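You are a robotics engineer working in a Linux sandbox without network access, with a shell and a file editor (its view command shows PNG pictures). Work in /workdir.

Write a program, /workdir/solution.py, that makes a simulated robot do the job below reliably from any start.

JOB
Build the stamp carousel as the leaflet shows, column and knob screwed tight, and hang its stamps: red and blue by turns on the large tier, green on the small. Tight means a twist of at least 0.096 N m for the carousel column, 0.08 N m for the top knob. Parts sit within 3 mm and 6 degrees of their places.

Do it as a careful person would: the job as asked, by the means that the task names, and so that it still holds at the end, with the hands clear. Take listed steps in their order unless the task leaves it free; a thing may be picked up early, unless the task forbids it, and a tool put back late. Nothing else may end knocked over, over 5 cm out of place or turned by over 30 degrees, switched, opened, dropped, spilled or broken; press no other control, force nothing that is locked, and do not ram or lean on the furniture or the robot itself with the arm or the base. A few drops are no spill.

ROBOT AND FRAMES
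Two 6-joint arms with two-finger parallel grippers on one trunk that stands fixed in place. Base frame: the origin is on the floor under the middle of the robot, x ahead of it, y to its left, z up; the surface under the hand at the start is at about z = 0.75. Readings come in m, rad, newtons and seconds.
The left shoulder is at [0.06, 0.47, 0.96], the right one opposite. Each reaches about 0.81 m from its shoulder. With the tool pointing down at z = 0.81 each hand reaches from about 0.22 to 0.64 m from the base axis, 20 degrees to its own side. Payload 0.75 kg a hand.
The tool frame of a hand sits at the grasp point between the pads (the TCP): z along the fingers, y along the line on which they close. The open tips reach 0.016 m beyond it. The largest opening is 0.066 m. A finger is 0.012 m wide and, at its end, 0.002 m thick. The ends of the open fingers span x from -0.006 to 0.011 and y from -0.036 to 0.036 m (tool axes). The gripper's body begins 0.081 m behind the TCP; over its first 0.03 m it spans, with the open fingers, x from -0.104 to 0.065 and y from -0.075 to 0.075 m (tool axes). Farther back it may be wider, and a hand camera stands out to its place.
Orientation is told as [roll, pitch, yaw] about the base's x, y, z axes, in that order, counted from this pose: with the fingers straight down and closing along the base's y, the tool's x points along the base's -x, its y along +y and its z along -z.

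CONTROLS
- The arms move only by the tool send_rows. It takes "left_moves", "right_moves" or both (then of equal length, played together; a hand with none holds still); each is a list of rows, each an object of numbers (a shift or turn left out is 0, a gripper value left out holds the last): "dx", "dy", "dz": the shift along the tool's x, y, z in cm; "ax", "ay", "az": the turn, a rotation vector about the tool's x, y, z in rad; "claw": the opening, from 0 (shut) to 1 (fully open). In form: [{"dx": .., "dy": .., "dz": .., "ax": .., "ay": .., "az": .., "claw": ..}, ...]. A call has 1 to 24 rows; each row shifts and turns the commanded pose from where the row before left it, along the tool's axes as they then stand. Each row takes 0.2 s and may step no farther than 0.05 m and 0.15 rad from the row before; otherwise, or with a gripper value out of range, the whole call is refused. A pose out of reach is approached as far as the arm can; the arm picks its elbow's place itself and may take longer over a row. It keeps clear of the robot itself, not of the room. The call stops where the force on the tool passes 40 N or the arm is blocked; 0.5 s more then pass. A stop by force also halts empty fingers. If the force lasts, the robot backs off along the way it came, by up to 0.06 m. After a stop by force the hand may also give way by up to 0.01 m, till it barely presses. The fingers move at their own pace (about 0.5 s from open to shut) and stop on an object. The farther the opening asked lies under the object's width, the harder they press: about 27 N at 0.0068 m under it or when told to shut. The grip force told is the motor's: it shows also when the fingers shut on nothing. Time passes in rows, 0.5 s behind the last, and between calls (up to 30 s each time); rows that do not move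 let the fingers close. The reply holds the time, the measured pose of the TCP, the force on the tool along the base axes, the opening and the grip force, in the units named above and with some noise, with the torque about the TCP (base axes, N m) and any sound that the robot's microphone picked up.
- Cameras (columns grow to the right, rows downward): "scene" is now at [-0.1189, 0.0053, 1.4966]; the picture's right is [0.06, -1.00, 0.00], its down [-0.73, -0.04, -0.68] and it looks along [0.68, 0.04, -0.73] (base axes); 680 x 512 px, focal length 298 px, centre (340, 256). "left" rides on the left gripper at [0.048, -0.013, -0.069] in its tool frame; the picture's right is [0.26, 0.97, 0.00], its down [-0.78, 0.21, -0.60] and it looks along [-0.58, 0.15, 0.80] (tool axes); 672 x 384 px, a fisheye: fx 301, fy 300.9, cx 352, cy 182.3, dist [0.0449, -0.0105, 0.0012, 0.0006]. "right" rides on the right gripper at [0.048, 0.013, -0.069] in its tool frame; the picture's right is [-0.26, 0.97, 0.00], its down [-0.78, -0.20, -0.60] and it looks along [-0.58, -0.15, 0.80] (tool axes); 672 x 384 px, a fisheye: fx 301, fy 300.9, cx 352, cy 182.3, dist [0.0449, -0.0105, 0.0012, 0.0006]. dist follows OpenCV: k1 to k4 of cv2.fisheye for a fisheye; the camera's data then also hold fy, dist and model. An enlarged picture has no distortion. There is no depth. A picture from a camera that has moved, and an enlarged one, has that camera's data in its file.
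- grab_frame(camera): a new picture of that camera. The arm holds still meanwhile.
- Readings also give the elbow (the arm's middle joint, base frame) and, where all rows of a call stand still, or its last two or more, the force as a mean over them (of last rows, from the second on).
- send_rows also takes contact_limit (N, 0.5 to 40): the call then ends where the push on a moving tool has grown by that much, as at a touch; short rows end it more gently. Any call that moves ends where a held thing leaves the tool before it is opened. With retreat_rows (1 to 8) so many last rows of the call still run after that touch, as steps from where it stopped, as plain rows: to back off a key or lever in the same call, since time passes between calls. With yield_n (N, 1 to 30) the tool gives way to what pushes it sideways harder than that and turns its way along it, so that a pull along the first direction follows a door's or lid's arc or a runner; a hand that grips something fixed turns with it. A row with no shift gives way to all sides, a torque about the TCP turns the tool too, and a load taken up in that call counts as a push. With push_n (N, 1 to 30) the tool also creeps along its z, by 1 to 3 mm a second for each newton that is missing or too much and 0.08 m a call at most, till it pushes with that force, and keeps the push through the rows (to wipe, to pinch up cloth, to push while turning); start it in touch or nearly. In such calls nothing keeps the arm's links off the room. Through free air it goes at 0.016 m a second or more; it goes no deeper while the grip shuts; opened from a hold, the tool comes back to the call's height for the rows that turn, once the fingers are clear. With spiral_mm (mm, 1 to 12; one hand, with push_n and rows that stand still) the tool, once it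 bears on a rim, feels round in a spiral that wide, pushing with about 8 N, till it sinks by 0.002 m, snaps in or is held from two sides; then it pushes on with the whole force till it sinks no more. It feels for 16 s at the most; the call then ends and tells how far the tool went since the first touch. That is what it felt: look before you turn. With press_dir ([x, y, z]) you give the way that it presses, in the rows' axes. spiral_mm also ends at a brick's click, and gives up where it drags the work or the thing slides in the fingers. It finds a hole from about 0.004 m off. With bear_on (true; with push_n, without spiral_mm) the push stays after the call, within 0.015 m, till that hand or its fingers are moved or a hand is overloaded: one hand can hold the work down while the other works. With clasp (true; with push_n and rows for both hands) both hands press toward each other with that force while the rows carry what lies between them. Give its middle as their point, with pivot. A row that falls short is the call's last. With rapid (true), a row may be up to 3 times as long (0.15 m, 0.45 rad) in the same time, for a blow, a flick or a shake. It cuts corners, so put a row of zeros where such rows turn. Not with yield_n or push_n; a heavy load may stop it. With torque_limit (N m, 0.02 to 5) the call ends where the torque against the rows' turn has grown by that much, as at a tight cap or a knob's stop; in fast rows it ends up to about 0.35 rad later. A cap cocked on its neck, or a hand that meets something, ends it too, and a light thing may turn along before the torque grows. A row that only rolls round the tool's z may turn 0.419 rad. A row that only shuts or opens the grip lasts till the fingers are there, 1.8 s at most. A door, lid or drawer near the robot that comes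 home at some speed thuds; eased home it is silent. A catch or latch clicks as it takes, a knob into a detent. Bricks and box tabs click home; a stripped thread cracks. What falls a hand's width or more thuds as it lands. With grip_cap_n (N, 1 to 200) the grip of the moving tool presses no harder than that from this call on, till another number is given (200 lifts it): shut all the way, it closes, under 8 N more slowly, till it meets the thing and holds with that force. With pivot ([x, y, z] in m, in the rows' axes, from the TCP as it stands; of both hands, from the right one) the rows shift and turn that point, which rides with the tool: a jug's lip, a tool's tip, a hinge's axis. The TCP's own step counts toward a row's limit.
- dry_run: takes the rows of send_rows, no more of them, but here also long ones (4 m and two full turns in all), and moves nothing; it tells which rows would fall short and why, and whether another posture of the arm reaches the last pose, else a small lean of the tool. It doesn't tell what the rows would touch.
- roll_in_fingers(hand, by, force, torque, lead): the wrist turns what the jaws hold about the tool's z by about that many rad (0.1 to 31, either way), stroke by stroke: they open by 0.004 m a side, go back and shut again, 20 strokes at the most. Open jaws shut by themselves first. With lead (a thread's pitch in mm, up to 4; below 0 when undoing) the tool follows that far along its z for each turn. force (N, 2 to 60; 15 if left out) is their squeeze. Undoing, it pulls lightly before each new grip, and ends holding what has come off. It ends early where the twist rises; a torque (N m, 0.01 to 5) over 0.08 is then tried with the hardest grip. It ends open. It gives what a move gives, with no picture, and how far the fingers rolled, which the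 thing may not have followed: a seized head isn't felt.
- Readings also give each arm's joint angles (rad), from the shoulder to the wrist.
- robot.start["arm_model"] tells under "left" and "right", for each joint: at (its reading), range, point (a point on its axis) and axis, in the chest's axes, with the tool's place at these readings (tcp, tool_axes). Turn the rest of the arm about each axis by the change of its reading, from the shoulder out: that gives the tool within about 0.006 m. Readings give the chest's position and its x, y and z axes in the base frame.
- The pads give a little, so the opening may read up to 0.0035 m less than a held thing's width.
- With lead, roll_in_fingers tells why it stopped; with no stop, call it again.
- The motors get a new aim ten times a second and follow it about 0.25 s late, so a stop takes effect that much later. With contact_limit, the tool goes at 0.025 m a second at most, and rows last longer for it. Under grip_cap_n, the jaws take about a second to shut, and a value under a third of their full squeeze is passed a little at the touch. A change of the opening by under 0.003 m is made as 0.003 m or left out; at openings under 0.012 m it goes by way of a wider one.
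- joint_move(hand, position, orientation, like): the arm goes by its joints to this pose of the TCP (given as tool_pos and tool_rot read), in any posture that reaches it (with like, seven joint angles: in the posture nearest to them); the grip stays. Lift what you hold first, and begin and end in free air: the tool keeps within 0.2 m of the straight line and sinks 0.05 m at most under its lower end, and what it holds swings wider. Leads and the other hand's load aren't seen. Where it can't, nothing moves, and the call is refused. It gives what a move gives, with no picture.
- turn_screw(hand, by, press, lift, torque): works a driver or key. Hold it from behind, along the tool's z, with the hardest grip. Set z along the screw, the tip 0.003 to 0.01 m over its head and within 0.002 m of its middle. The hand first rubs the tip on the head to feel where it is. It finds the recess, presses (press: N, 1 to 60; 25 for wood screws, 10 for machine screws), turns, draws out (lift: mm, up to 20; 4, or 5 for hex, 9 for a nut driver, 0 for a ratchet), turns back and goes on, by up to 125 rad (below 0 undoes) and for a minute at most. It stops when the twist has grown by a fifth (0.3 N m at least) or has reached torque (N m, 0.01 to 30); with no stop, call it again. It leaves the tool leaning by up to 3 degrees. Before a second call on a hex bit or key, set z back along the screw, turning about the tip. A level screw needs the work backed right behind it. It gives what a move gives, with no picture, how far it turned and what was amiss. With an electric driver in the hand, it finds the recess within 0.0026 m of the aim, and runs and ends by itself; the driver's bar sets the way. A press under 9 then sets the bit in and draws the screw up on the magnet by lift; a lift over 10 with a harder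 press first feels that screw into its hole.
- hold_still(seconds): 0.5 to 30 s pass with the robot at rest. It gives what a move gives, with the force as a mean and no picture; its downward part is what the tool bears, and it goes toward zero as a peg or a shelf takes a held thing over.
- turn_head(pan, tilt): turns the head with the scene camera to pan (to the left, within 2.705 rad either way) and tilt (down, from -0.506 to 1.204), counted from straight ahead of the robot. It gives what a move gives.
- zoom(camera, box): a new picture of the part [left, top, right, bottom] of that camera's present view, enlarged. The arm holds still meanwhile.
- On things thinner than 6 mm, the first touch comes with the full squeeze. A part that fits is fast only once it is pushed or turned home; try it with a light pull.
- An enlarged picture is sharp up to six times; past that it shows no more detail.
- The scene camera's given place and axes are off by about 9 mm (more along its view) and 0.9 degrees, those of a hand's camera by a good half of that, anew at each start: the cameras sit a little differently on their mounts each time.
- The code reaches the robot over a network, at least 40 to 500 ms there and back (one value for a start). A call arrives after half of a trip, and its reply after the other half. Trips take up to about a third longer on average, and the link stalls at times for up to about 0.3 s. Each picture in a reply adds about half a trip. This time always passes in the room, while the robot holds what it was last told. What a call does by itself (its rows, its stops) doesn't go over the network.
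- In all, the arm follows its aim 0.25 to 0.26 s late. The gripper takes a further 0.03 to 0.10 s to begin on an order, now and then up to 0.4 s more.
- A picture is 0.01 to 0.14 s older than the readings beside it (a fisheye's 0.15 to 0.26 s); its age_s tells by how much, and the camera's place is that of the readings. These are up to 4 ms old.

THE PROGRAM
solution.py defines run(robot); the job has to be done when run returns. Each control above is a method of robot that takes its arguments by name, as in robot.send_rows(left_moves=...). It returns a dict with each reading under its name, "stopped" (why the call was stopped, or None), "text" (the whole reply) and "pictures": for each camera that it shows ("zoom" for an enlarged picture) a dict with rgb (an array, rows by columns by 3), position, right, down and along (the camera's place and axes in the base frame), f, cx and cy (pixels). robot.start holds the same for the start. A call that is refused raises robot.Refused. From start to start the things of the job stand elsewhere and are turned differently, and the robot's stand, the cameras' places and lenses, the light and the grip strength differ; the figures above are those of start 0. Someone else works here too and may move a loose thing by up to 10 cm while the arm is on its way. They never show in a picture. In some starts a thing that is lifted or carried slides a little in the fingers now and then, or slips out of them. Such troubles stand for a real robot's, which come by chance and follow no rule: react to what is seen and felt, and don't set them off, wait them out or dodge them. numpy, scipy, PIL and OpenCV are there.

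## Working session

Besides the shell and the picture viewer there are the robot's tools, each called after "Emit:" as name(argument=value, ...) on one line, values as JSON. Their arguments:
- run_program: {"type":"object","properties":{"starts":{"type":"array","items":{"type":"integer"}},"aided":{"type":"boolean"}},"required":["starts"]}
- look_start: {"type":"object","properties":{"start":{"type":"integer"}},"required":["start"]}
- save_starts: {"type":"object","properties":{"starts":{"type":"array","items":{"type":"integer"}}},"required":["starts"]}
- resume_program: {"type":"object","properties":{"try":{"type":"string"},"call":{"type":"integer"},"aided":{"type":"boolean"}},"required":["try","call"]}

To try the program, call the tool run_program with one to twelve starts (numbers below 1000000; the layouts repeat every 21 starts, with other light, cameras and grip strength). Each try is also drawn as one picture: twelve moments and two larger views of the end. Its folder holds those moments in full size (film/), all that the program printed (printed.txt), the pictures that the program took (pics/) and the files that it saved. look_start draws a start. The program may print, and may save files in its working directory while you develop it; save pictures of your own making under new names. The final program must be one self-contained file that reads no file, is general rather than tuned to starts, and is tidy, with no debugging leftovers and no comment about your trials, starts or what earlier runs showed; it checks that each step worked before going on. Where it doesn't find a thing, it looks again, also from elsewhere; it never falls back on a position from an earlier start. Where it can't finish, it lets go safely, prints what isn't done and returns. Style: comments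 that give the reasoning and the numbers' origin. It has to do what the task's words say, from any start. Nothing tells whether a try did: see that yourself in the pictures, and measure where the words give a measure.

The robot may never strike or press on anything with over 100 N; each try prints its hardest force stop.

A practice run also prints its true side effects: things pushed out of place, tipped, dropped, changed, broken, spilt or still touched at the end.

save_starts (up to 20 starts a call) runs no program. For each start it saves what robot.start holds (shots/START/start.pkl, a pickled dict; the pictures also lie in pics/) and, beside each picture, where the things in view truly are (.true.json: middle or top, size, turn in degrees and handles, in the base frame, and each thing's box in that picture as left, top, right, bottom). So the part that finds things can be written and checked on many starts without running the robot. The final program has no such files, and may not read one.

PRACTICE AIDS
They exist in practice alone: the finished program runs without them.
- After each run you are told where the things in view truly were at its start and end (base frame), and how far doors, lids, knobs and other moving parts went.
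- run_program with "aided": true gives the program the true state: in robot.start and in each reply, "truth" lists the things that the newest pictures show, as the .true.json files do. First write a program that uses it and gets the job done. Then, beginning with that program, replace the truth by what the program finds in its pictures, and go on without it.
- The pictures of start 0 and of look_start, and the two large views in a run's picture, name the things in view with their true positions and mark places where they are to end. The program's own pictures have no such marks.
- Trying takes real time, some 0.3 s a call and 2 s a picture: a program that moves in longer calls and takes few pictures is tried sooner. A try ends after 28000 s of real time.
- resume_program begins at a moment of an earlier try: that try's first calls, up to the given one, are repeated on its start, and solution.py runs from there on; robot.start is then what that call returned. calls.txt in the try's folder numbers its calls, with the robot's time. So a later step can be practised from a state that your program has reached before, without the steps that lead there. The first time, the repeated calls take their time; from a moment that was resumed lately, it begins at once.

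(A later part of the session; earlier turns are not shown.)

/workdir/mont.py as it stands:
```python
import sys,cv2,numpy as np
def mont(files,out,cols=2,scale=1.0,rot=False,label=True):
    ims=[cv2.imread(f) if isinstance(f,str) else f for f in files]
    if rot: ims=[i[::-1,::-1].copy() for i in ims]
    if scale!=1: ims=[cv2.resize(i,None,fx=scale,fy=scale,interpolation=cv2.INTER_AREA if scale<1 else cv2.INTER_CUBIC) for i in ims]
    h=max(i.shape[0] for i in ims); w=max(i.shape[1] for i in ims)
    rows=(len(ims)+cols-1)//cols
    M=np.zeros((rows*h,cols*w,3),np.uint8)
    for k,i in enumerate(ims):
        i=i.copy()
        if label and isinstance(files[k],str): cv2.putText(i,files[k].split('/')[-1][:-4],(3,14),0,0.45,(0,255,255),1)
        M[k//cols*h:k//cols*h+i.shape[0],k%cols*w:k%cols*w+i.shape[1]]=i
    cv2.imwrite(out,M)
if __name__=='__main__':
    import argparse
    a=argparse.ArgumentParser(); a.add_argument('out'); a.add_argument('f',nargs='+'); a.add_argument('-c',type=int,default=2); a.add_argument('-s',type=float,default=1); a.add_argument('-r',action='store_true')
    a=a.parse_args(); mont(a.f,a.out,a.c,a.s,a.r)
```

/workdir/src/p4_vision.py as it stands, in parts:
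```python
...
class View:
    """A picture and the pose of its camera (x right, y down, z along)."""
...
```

```bash
cd /workdir && cat >> dev/lib.py <<'E'
def load(d):
    d=d if '/' in d else 'runs/'+d
    L=pickle.load(open(d+'/log.pkl','rb')); L['dir']=d; return L
def tagged(L,tag): return [l for l in L['log'] if l['tag']==tag]
def shown(L,idx,out='/tmp/a.png',cols=4,scale=1): mont([cv2.imdecode(L['shown'][i],1) for i in idx],out,cols,scale)
def picfiles(L): return sorted([f for f in glob.glob(L['dir']+'/pics/*.png') if not os.path.basename(f).startswith('000_')],key=lambda f:int(os.path.basename(f).split('_')[0]))
def view_of(L,call,camera=None):
    """the View of the picture taken by that call (1-based), with the camera pose that the program used"""
    c=[l for l in L['log'] if l['tag']=='call' and l['call']==call][0]; p=dict(list(c['reply']['pictures'].values())[0]); p['rgb']=cv2.imread(picfiles(L)[c['pic']-1])[:,:,::-1].copy()
    return View(p,camera if camera is not None else [l for l in tagged(L,'look') if l['call']==call][0]['camera'])
E
cat > /tmp/t.py <<'E'
exec(open('/workdir/dev/lib.py').read())
for n in(2,7,13):
    L=load(f'009_start{n}'); print('==',n,'real',round(L['log'][-1]['real']),'pics',L['log'][-1]['pic'],[l['text'][-300:] for l in tagged(L,'crash')])
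    print([(p[0][:6],round(p[2],2)) for p in tagged(L,'survey')[0]['parts'] if p[2]<.85],len(tagged(L,'survey')[0]['parts']),round(tagged(L,'survey')[0]['real']))
    for h in('left','right'):
        c=[l for l in tagged(L,'calibration') if l['arm']==h]
        if c: print(h,len(c),c[-1]['misses'],np.round(c[-1]['errors']*1e3))
    S=tagged(L,'settle'); first=[i for i,l in enumerate(S) if l['n']==0]+[len(S)]
    if S:
      print('tries',np.diff(first)-1,'first miss rms travel',np.sqrt((np.array([S[i]['miss'] for i in first[:-1:2]])**2).mean(0))*1e3,'move',np.sqrt((np.array([S[i]['miss'] for i in first[1:-1:2]])**2).mean(0))*1e3,'after shake',np.sqrt((np.array([l['miss'] for l in S if l['n']>0])**2).mean(0))*1e3)
      print('bias',np.array([l['bias'] for l in tagged(L,'sent')[-30::6]])*1e3)
c=tagged(L,'call'); d=np.diff([0]+[l['real'] for l in c]); dt=np.diff([0]+[l['t'] for l in c])
for nm in('send_rows','grab_frame','zoom'): m=np.array([l['name']==nm for l in c]); print(nm,m.sum(),np.median(d[m]),d[m].sum(),dt[m].sum())
print(c[0]['reply']['text'][:200])
E
python3 /tmp/t.py
```

```text
== 2 real 261 pics 22 []
[('column', np.float64(0.73)), ('bush', np.float64(0.59))] 19 36
left 9 [0.68 0.94 1.15 0.65 0.79 0.88 0.79 0.35 0.6 ] [ -8.  -2.   0.  24. -43. -24. -19.   4.   6.   5.  15.  -2.   1.   2.  -1.   0.  -1.  -2.   6.  -8.]
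right 9 [0.51 0.72 0.36 0.52 0.87 0.82 0.92 0.68 0.67] [  8.   4.   4. -22.   6.  18.  -8.   7.   3.   4.  13.   2.  -3.  -1.   2.   3.   2.   1.  -4.  -0.]
tries [3 1 3 0 2 0 1 4 4 4 2 0 3 2 3 0 2 2 1 0] first miss rms travel [1.99 1.24 3.05] move [0.68 0.88 0.63] after shake [1.24 0.73 1.75]
bias [[  2.41 -19.11  -3.85  -2.48  -3.13   3.02]
 [  0.08 -17.03  -7.7    1.32  -1.67   1.66]
 [  0.45  -8.9   -9.33   4.51  -3.34  -5.13]
 [  0.82  -8.58  -8.67  -1.72   0.28   2.06]
 [  1.52 -13.69  -9.71   0.96  -2.82  -2.55]]
== 7 real 328 pics 23 []
[('column', np.float64(0.71)), ('sleeve', np.float64(0.8))] 18 38
left 9 [0.72 0.42 0.67 0.66 1.48 1.   0.81 0.7  0.56] [  3.   7.   7. -31.  20. -24.   9.   6.   2.   7. -16.   1.   4.  -2.  -7.  -2.  -1.  -2.   1.   5.]
right 10 [0.85 1.1  0.65 0.64 0.79 0.95 0.51 0.4  0.66] [  3.  14. -15. -18. -12.  19.  -7.   6.  -8.   8.  -9.   1.  10.  11. -18.  10. -12.   1.  -5.   2.]
tries [3 2 0 4 4 0 3 1 5 1 5 1 2 0 0 1 1 5 0 1] first miss rms travel [2.26 1.41 2.88] move [1.18 0.75 0.75] after shake [1.   0.98 1.55]
bias [[  0.62 -17.98  -8.82   2.94  -0.99  -2.27]
 [ -2.85 -11.26  -8.77   1.58   0.35  -5.08]
 [  5.47  -4.39  -9.09  -5.84  -1.62  10.06]
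 [  4.85  -7.48 -10.74  -6.47   1.46  10.58]
 [  3.37 -12.96  -9.85  -2.12  -0.21   2.99]]
== 13 real 340 pics 24 []
[('column', np.float64(0.78)), ('blue s', np.float64(0.85))] 19 35
left 11 [7.44 0.3  0.99 1.01 0.85 0.53 0.86 0.96 0.64 1.  ] [  1.   2.  11. -34. -51.  -4.  18.   0. -13.  -2. -15.   0.  -2.   6.   7.   4.   9.  -1.   2.  -8.]
right 9 [0.46 1.13 0.94 0.32 0.57 0.81 0.47 0.71 0.47] [-28.   7.  -1.  78.  20.  30.  20.  -5. -13.   5. -14.  -6.   9.   2. -11.  -4.   1.   1.  -0.   1.]
tries [5 0 4 0 3 5 0 0 5 1 5 1 5 2 1 3 2 2 3 4] first miss rms travel [1.47 2.46 4.11] move [1.28 1.06 1.27] after shake [0.98 0.99 2.38]
bias [[  0.25 -11.86  -9.81  -0.1    4.37  -1.2 ]
 [  0.22 -24.81  -2.17  -1.54  -1.36   3.69]
 [  0.89 -17.28  -4.95  -1.37   0.48   3.25]
 [  0.45 -21.24  -8.07  -0.79   3.31   3.59]
 [ -0.69 -20.35  -5.26  -0.94   3.11   1.53]]
send_rows 102 2.1013031005859375 304.8885426521301 303.59999999999997
grab_frame 21 1.1441810131072998 23.791115522384644 0.0
zoom 3 1.667912244796753 6.064619302749634 0.0
t: 2.7
left_tool_pos: [0.3401, 0.093, 1.0205]
left_tool_rot: [0.014, 0.01, -0.003]
left_force: [0.0, 0.7, -0.9]
left_ft_torque: [0.02, 0.03, 0.01]
left_finger_gap: 0.066
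left_grip_force: 0.1
left_join
```

```bash
cd /workdir; ls; ls src dev runs; wc -l src/*.py; cat build.py
```

```text
build.py
dev
mont.py
pics
runs
shots
show_truth.py
solution.py
src
start0
dev:
ds.py
fake.py
kin0.py
lib.py
m_board.py
m_board2.py
m_board3.py
m_finger.py
m_kin.py
m_kin2.py
m_parts.py
m_parts2.py
m_tier.py
m_tier2.py
m_tier3.py
t_survey.py
v0.py
x1.py
x2.py
x3.py
x4.py
x5.py
x_base.py

runs:
002_start1
003_start0
004_start0
005_start0
005_start12
005_start14
005_start16
005_start19
005_start2
005_start3
005_start5
005_start7
005_start9
006_start0
006_start13
007_start0
007_start1
008_start0
008_start1
009_start13
009_start2
009_start7

src:
p0_head.py
p1_geometry.py
p2_shapes.py
p3_kinematics.py
p4_vision.py
p5_parts.py
p6_arm.py
p7_bench.py
z_dev.py
    7 src/p0_head.py
  183 src/p1_geometry.py
  156 src/p2_shapes.py
  130 src/p3_kinematics.py
  200 src/p4_vision.py
   94 src/p5_parts.py
  180 src/p6_arm.py
  255 src/p7_bench.py
   34 src/z_dev.py
 1239 total
"""build.py [experiment.py] | final"""
import sys,glob,re
src=''.join(open(f).read() for f in sorted(glob.glob('/workdir/src/p*.py')))
if sys.argv[1:]==['final']: src=''.join(l for l in src.splitlines(True) if not l.rstrip().endswith('# dev'))
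else:
    src+=open('/workdir/src/z_dev.py').read()
    for f in sys.argv[1:]: src+='\n'+open(f).read()
    src+='\nrun = logged(run)\n'
open('/workdir/solution.py','w').write(src); compile(src,'solution.py','exec')
```

```bash
cd /workdir; cat src/p0_head.py src/p1_geometry.py src/p2_shapes.py
```

```text
"""Builds the stamp carousel of the leaflet and hangs its twelve stamps."""
from collections import namedtuple

import cv2
import numpy as np
from scipy.optimize import least_squares
from scipy.spatial.transform import Rotation
# --------------------------------------------------------------------------------------
# Geometry. A pose is a 4 x 4 matrix. The world frame is the board's: origin on its top in
# the middle of the mat, x away from the robot, z up. Lengths are in metres.
# --------------------------------------------------------------------------------------
MM = 0.001
EX, EY, EZ = np.eye(3)
TOOL_DOWN = np.diag([-1.0, 1.0, -1.0])      # the tool's axes at roll = pitch = yaw = 0


def norm(v):
    return np.linalg.norm(v, axis=-1)


def unit(v):
    return v / (norm(v)[..., None] + 1e-12)


def wrap(angle, period=2 * np.pi):
    return (angle + period / 2) % period - period / 2


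def turn(rotvec):
    return Rotation.from_rotvec(rotvec).as_matrix()


def rotvec(R):
    return Rotation.from_matrix(R).as_rotvec()


def pose(R=None, t=(0, 0, 0)):
    R = np.eye(3) if R is None else R
    T = np.zeros(np.broadcast_shapes(R.shape[:-2], np.shape(t)[:-1]) + (4, 4))
    T[..., :3, :3], T[..., :3, 3], T[..., 3, 3] = R, t, 1
    return T


def inv(T):
    return np.linalg.inv(T)


def apply(T, points):
    """Points in another frame; a stack of poses gives a stack of them."""
    shift = T[:3, 3] if T.ndim == 2 else T[..., None, :3, 3]
    return points @ np.swapaxes(T[..., :3, :3], -1, -2) + shift


def shifted(T, by):
    return pose(T[..., :3, :3], T[..., :3, 3] + by)


def moved(T, twist, pivot=None):
    """T turned by twist[3:] about a point (its own origin by default), shifted by twist[:3]."""
    pivot = T[:3, 3] if pivot is None else pivot
    R = turn(twist[3:])
    return pose(R @ T[:3, :3], R @ (T[:3, 3] - pivot) + pivot + twist[:3])


def twist_between(A, B):
    return np.r_[B[:3, 3] - A[:3, 3], rotvec(B[:3, :3] @ A[:3, :3].T)]


def blend(A, B, share):
    return moved(A, share * twist_between(A, B))


def heading(angle):
    return np.array([np.cos(angle), np.sin(angle), 0.0])


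def bearing(v):
    return np.arctan2(v[1], v[0])


def tool_axes(yaw, lean):
    """Fingers down, then leant so that they point toward yaw. They close level, and with
    lean > 0 the hand camera is on the underside."""
    return turn(yaw * EZ) @ turn(-lean * EY) @ TOOL_DOWN


def swing(a, b):
    """The shortest rotation vector that takes the unit vector a to b."""
    axis = np.cross(a, b)
    return unit(axis) * np.arctan2(norm(axis), a @ b)


def spread(shifts=(), turns=()):
    """The freedoms of a fit: one column for each, as long as its standard deviation."""
    columns = [np.r_[s, 0, 0, 0] for s in shifts] + [np.r_[0, 0, 0, t] for t in turns]
    return np.array(columns, float).T


def line(a, b, step):
    """Points on a straight edge and their directions, as rows of six numbers."""
    a, b = np.array(a, float), np.array(b, float)
    n = max(1, int(round(norm(b - a) / step)))
    share = (np.arange(n) + 0.5)[:, None] / n
    return np.hstack([a + share * (b - a), np.tile(unit(b - a), (n, 1))])


def circle(radius, z, step):
    n = max(8, int(2 * np.pi * radius / step))
    a = (np.arange(n) + 0.5) * 2 * np.pi / n
    c, s = np.cos(a), np.sin(a)
    return np.stack([radius * c, radius * s, 0 * a + z, -s, c, 0 * a], axis=1)


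def carry(T, edges):
    """Rows of points and directions in another frame."""
    return np.hstack([apply(T, edges[:, :3]), edges[:, 3:6] @ T[:3, :3].T])


def box_distance(points, box):
    """From each point to a box given by two corners; below zero inside."""
    beyond = np.maximum(box[0] - points, points - box[1])
    return norm(np.maximum(beyond, 0)) + np.minimum(beyond.max(-1), 0)


def box_points(low, high, step):
    """Points on the faces of a box."""
    ticks = [np.linspace(a, b, int(np.ceil((b - a) / step)) + 1) for a, b in zip(low, high)]
    points = np.stack(np.meshgrid(*ticks), axis=-1).reshape(-1, 3)
    return points[((points == low) | (points == high)).any(1)]


class Rods:
    """A solid as a union of cylinders, for what it hides and for keeping clear of it."""

    def __init__(self, rows):
        rows = np.array(rows, float).reshape(-1, 7)         # one end, the other end, radius
        self.rows = rows
        self.start, self.radius = rows[:, :3], rows[:, 6]
        self.length = norm(rows[:, 3:6] - self.start)
        self.axis = unit(rows[:, 3:6] - self.start)

    @staticmethod
    def join(solids):
        return Rods(np.vstack([np.zeros((0, 7))] + [s.rows for s in solids]))

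    def at(self, T):
        return Rods(np.c_[apply(T, self.start), apply(T, self.rows[:, 3:6]), self.radius])

    def near(self, points, within):
        """Those cylinders that may come that close to the box round these points."""
        points = points.reshape(-1, 3)
        middles = self.start + self.axis * self.length[:, None] / 2
        gaps = box_distance(middles, (np.nanmin(points, 0), np.nanmax(points, 0)))
        return Rods(self.rows[gaps < self.length / 2 + self.radius + within])

    def corners(self, sides=8):
        """For each cylinder the corners of a prism in it."""
        across = unit(np.cross(self.axis, [0.36, 0.48, 0.8]))[:, None]
        angles = np.arange(sides)[:, None] * 2 * np.pi / sides
        ring = np.cos(angles) * across + np.sin(angles) * np.cross(self.axis[:, None], across)
        ring = ring * self.radius[:, None, None]
        return np.hstack([self.start[:, None] + ring, self.rows[:, None, 3:6] + ring])

    def _split(self, points):
        offset = points[..., None, :] - self.start
        along = (offset * self.axis).sum(-1)
        return along, offset - along[..., None] * self.axis

    def distance(self, points):
        """From each point to the nearest cylinder; below zero inside."""
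        if not len(self.rows):
            return np.ones(points.shape[:-1])
        along = points @ self.axis.T - (self.start * self.axis).sum(1)
        square = ((points ** 2).sum(-1)[..., None] - 2 * points @ self.start.T
                  + (self.start ** 2).sum(1))
        side = np.sqrt(np.maximum(square - along ** 2, 0)) - self.radius
        end = np.abs(along - self.length / 2) - self.length / 2
        outside = np.hypot(np.maximum(side, 0), np.maximum(end, 0))
        return (outside + np.minimum(np.maximum(side, end), 0)).min(-1)

    def hides(self, points, eye, margin):
        """Whether the line from each point to the eye meets a cylinder grown by margin."""
        z, across = self._split(points)
        eye_z, eye_across = self._split(eye)
        dz, step = eye_z - z + 1e-12, eye_across - across
        a, b = (-margin - z) / dz, (self.length + margin - z) / dz
        first, last = np.maximum(np.minimum(a, b), 0), np.minimum(np.maximum(a, b), 1)
        nearest = np.clip(-(across * step).sum(-1) / ((step ** 2).sum(-1) + 1e-12), first, last)
        miss = norm(across + nearest[..., None] * step)
        return ((first < last) & (miss < self.radius + margin)).any(-1)


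# --------------------------------------------------------------------------------------
# Shapes. Each tells the edges that an eye in its frame sees, as points with directions.
# All sizes are in mm and were measured in enlarged pictures of the kit and the hands.
# --------------------------------------------------------------------------------------
class Lathe:
    """A turned piece, from its profile of (radius, height), foot first."""

    def __init__(self, profile, bore=0.0, smooth=()):
        self.profile = np.array(profile, float) * MM
        self.bore = bore * MM                   # the radius of a hole that goes through
        self.smooth = smooth                    # corners that show only as an outline
        slabs = np.array([(0, 0, z0, 0, 0, z1, min(r0, r1), max(r0, r1)) for (r0, z0), (r1, z1)
                          in zip(self.profile, self.profile[1:]) if z1 > z0])
        self.core = Rods(slabs[:, :7])
        self.solid = Rods(np.delete(slabs, 6, axis=1))

    def outline(self, eye, step):
        foot, top = self.profile[[0, -1], 1]
        corners = np.vstack([[0, foot], self.profile, [0, top]])
        normals = unit(np.diff(corners, axis=0)[:, ::-1] * [1, -1])
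        out, side = np.hypot(eye[0], eye[1]) + 1e-9, bearing(eye)
        edges = []
        for i, (r, z) in enumerate(self.profile):
            rim = circle(r, z, step)
            ahead = rim[:, :2] @ eye[:2] / r - r
            lower, upper = (n[0] * ahead + n[1] * (eye[2] - z) > 0 for n in normals[i:i + 2])
            edges.append(rim[lower ^ upper if i in self.smooth else lower | upper])
        for (r0, z0), (r1, z1), (nr, nz) in zip(self.profile, self.profile[1:], normals[1:]):
            cos = (r0 + nz * (z0 - eye[2]) / nr) / out if nr > 0.05 else 2
            if abs(cos) < 1 and np.hypot(r1 - r0, z1 - z0) > step / 2:
                for way in (heading(side + np.arccos(cos)), heading(side - np.arccos(cos))):
                    edges.append(line(r0 * way + z0 * EZ, r1 * way + z1 * EZ, step))
        if self.bore and not foot < eye[2] < top:
            edges.append(circle(self.bore, top if eye[2] > top else foot, step))
        return np.vstack(edges)


class Prism:
    """A polygon, counter-clockwise, drawn up from z = 0."""

    def __init__(self, polygon, height, core, solid):
        self.corners = np.c_[polygon, np.zeros(len(polygon))] * MM
        self.height = height * MM
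        self.core, self.solid = Rods(np.array(core) * MM), Rods(np.array(solid) * MM)
        self.sides = np.roll(self.corners, -1, axis=0) - self.corners
        self.run = np.r_[0, np.cumsum(norm(self.sides))]

    def outline(self, eye, step):
        along = np.arange(step / 2, self.run[-1], step)
        side = np.searchsorted(self.run, along) - 1
        ways = unit(self.sides)
        foot = np.c_[self.corners[side] + (along - self.run[side])[:, None] * ways[side], ways[side]]
        # A side face counts as seen when it is wide enough to tell its two edges apart.
        facing = (unit(eye - self.corners) * np.cross(ways, EZ)).sum(1)
        shows = facing * self.height > step / 4
        edges = [foot[shows[side] | (eye[2] < 0)],
                 (foot + np.r_[self.height * EZ, 0, 0, 0])[shows[side] | (eye[2] > 0)]]
        if self.height > 5 * MM:
            edges += [line(corner, corner + self.height * EZ, step)
                      for corner in self.corners[shows | np.roll(shows, 1)]]
        return np.vstack(edges)


class Lines:
    """Straight edges that always show."""
    core = solid = Rods([])

    def __init__(self, ends):
        self.ends = np.array(ends, float) * MM

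    def outline(self, eye, step):
        return np.vstack([line(a, b, step) for a, b in self.ends])


class Shape:
    """Pieces that hide one another. It looks the same after a turn by period about its z."""

    def __init__(self, *pieces, period=0.0):
        self.pieces, self.period = pieces, period
        self.core = Rods.join([piece.core for piece in pieces])
        self.solid = Rods.join([piece.solid for piece in pieces])
        ends = np.vstack([np.zeros((1, 3)), self.solid.start, self.solid.rows[:, 3:6]])
        self.height = ends[:, 2].max()
        self.radius = max([0, *(norm(self.solid.rows[:, 3:5]) + self.solid.radius)])

    def outline(self, eye, step):
        edges = np.vstack([piece.outline(eye, step) for piece in self.pieces])
        return edges[~self.core.hides(edges[:, :3], eye, -0.1 * MM)]


def tier_shape(forks, seat, disc, height):
    """A hub on a plate with forks; a stamp hangs in each at the radius seat."""
    side = [(np.sqrt(disc ** 2 - 36) - seat, 6), (-15, 6), (-9, 10.5), (17, 10.5), (17, 7.7),
            (12.2, 5.5), (-2.3, 5.5), (-5, 2.3)]
    fork = [(seat + x, -y, 0) for x, y in side] + [(seat + x, y, 0) for x, y in side[::-1]]
    fork.append(disc * heading(np.pi / forks))
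    bars = [(disc, 0, 1.5, seat - 5, 0, 1.5, 6), (seat - 15, -8, 2, seat + 17, -8, 2, 2.7),
            (seat - 15, 8, 2, seat + 17, 8, 2, 2.7)]
    turns = [pose(turn(EZ * 2 * np.pi * k / forks)) for k in range(forks)]
    middle = [(0, 0, 0, 0, 0, 3, disc)]
    plate = Prism(np.vstack([apply(T, np.array(fork))[:, :2] for T in turns]), 3,
                  core=[(0, 0, 0, 0, 0, 3, disc - 1)],
                  solid=np.vstack([middle] + [Rods(bars).at(T).rows for T in turns]))
    hub = Lathe([(12, 3), (12, height - 1), (11, height)], bore=4.3, smooth=(1,))
    return Shape(plate, hub, period=2 * np.pi / forks)


def board_shape():
    """The board with the rail along its back, the mat, and the carousel's base on the mat."""
    front, rail, back, half = -125, 147.8, 156, 345
    ends = [[(x, -half, z), (x, half, z)]
            for x, z in ((front, 0), (rail, 0), (rail, 14.5), (back, 14.5))]
    ends += [[(front, y, 0), (rail, y, 0)] for y in (-half, half)]
    mat = [(75, 75, 1), (-75, 75, 1), (-75, -75, 1), (75, -75, 1)]
    return Shape(Lines(ends + list(zip(mat, mat[1:] + mat[:1]))),
                 Lathe([(62, 4.4), (61.3, 9.9), (46, 15.9)]))


def finger_shape(gap):
    """The edges of both fingers that the hand camera sees against the room (tool frame)."""
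    edges = np.array([[(7.3, -0.2, 16), (13.2, 3.2, -15)], [(-2.5, -0.3, 16), (-20.6, 4.9, -35)],
                      [(7.4, 1.4, 16), (12.7, 14.3, -12)], [(7.3, -0.2, 16), (-2.5, -0.3, 16)]])
    edges[..., 1] += gap / MM / 2
    return Shape(Lines(np.vstack([edges, edges * [1, -1, 1]])))


BOARD = board_shape()
BASE = Shape(Lathe([(62, 4.4), (61.3, 9.9), (46, 15.9), (17.7, 20), (15, 25.8), (3.9, 25.8),
                    (3.9, 32.2), (2.9, 34.2)], smooth=(3, 6)))
COLUMN = Shape(Prism([12.7 * heading(k * np.pi / 3)[:2] for k in range(6)], 30,
                     core=[(0, 0, 0, 0, 0, 30, 11)], solid=[(0, 0, 0, 0, 0, 30, 12.7)]),
               Lathe([(4, 30), (4, 140), (2.9, 140.5), (2.9, 147.6), (1.8, 149.3)], smooth=(2, 3)),
               period=np.pi / 3)
BUSH = Shape(Lathe([(10, 0), (10, 10)], bore=4.3))
SLEEVE = Shape(Lathe([(8, 0), (8, 50)], bore=4.3))
KNOB = Shape(Lathe([(7.8, 0), (7.8, 8.9), (14.5, 8.9), (14.5, 19), (13, 21.9)], smooth=(3,)))
STAMP = Shape(Lathe([(12.6, 1.4), (12.6, 13.3), (7.1, 13.3), (7.1, 14.5), (4.2, 19.4), (4.2, 47.9),
                     (10.6, 47.9), (10.6, 59.2), (9.9, 61.2), (6.8, 65.1), (2, 65.5)],
                    smooth=(3, 4, 7, 8, 9, 10)))
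LARGE_TIER = tier_shape(forks=8, seat=70, disc=33, height=19)
SMALL_TIER = tier_shape(forks=4, seat=44, disc=21, height=17)

# A finger's cross-sections from its tip back: z, least and most x, and inner and outer y
# counted from the gap's edge.
FINGER = np.array([(16, -3, 8, 0, 2), (-20, -16, 15, 3.5, 18), (-45, -25, 28, 4, 28),
                   (-81, -35, 28, 6, 28)]) * MM


def finger_corners(gap, sections=FINGER):
    """The corners of the two fingers in the tool frame: finger, section, corner, xyz."""
    z, x0, x1, y0, y1 = sections.T
    corners = np.array([(x0, y0, z), (x1, y0, z), (x1, y1, z), (x0, y1, z)]).transpose(2, 0, 1)
    corners = corners + gap / 2 * EY
    return np.array([corners, corners * [1, -1, 1]])
```

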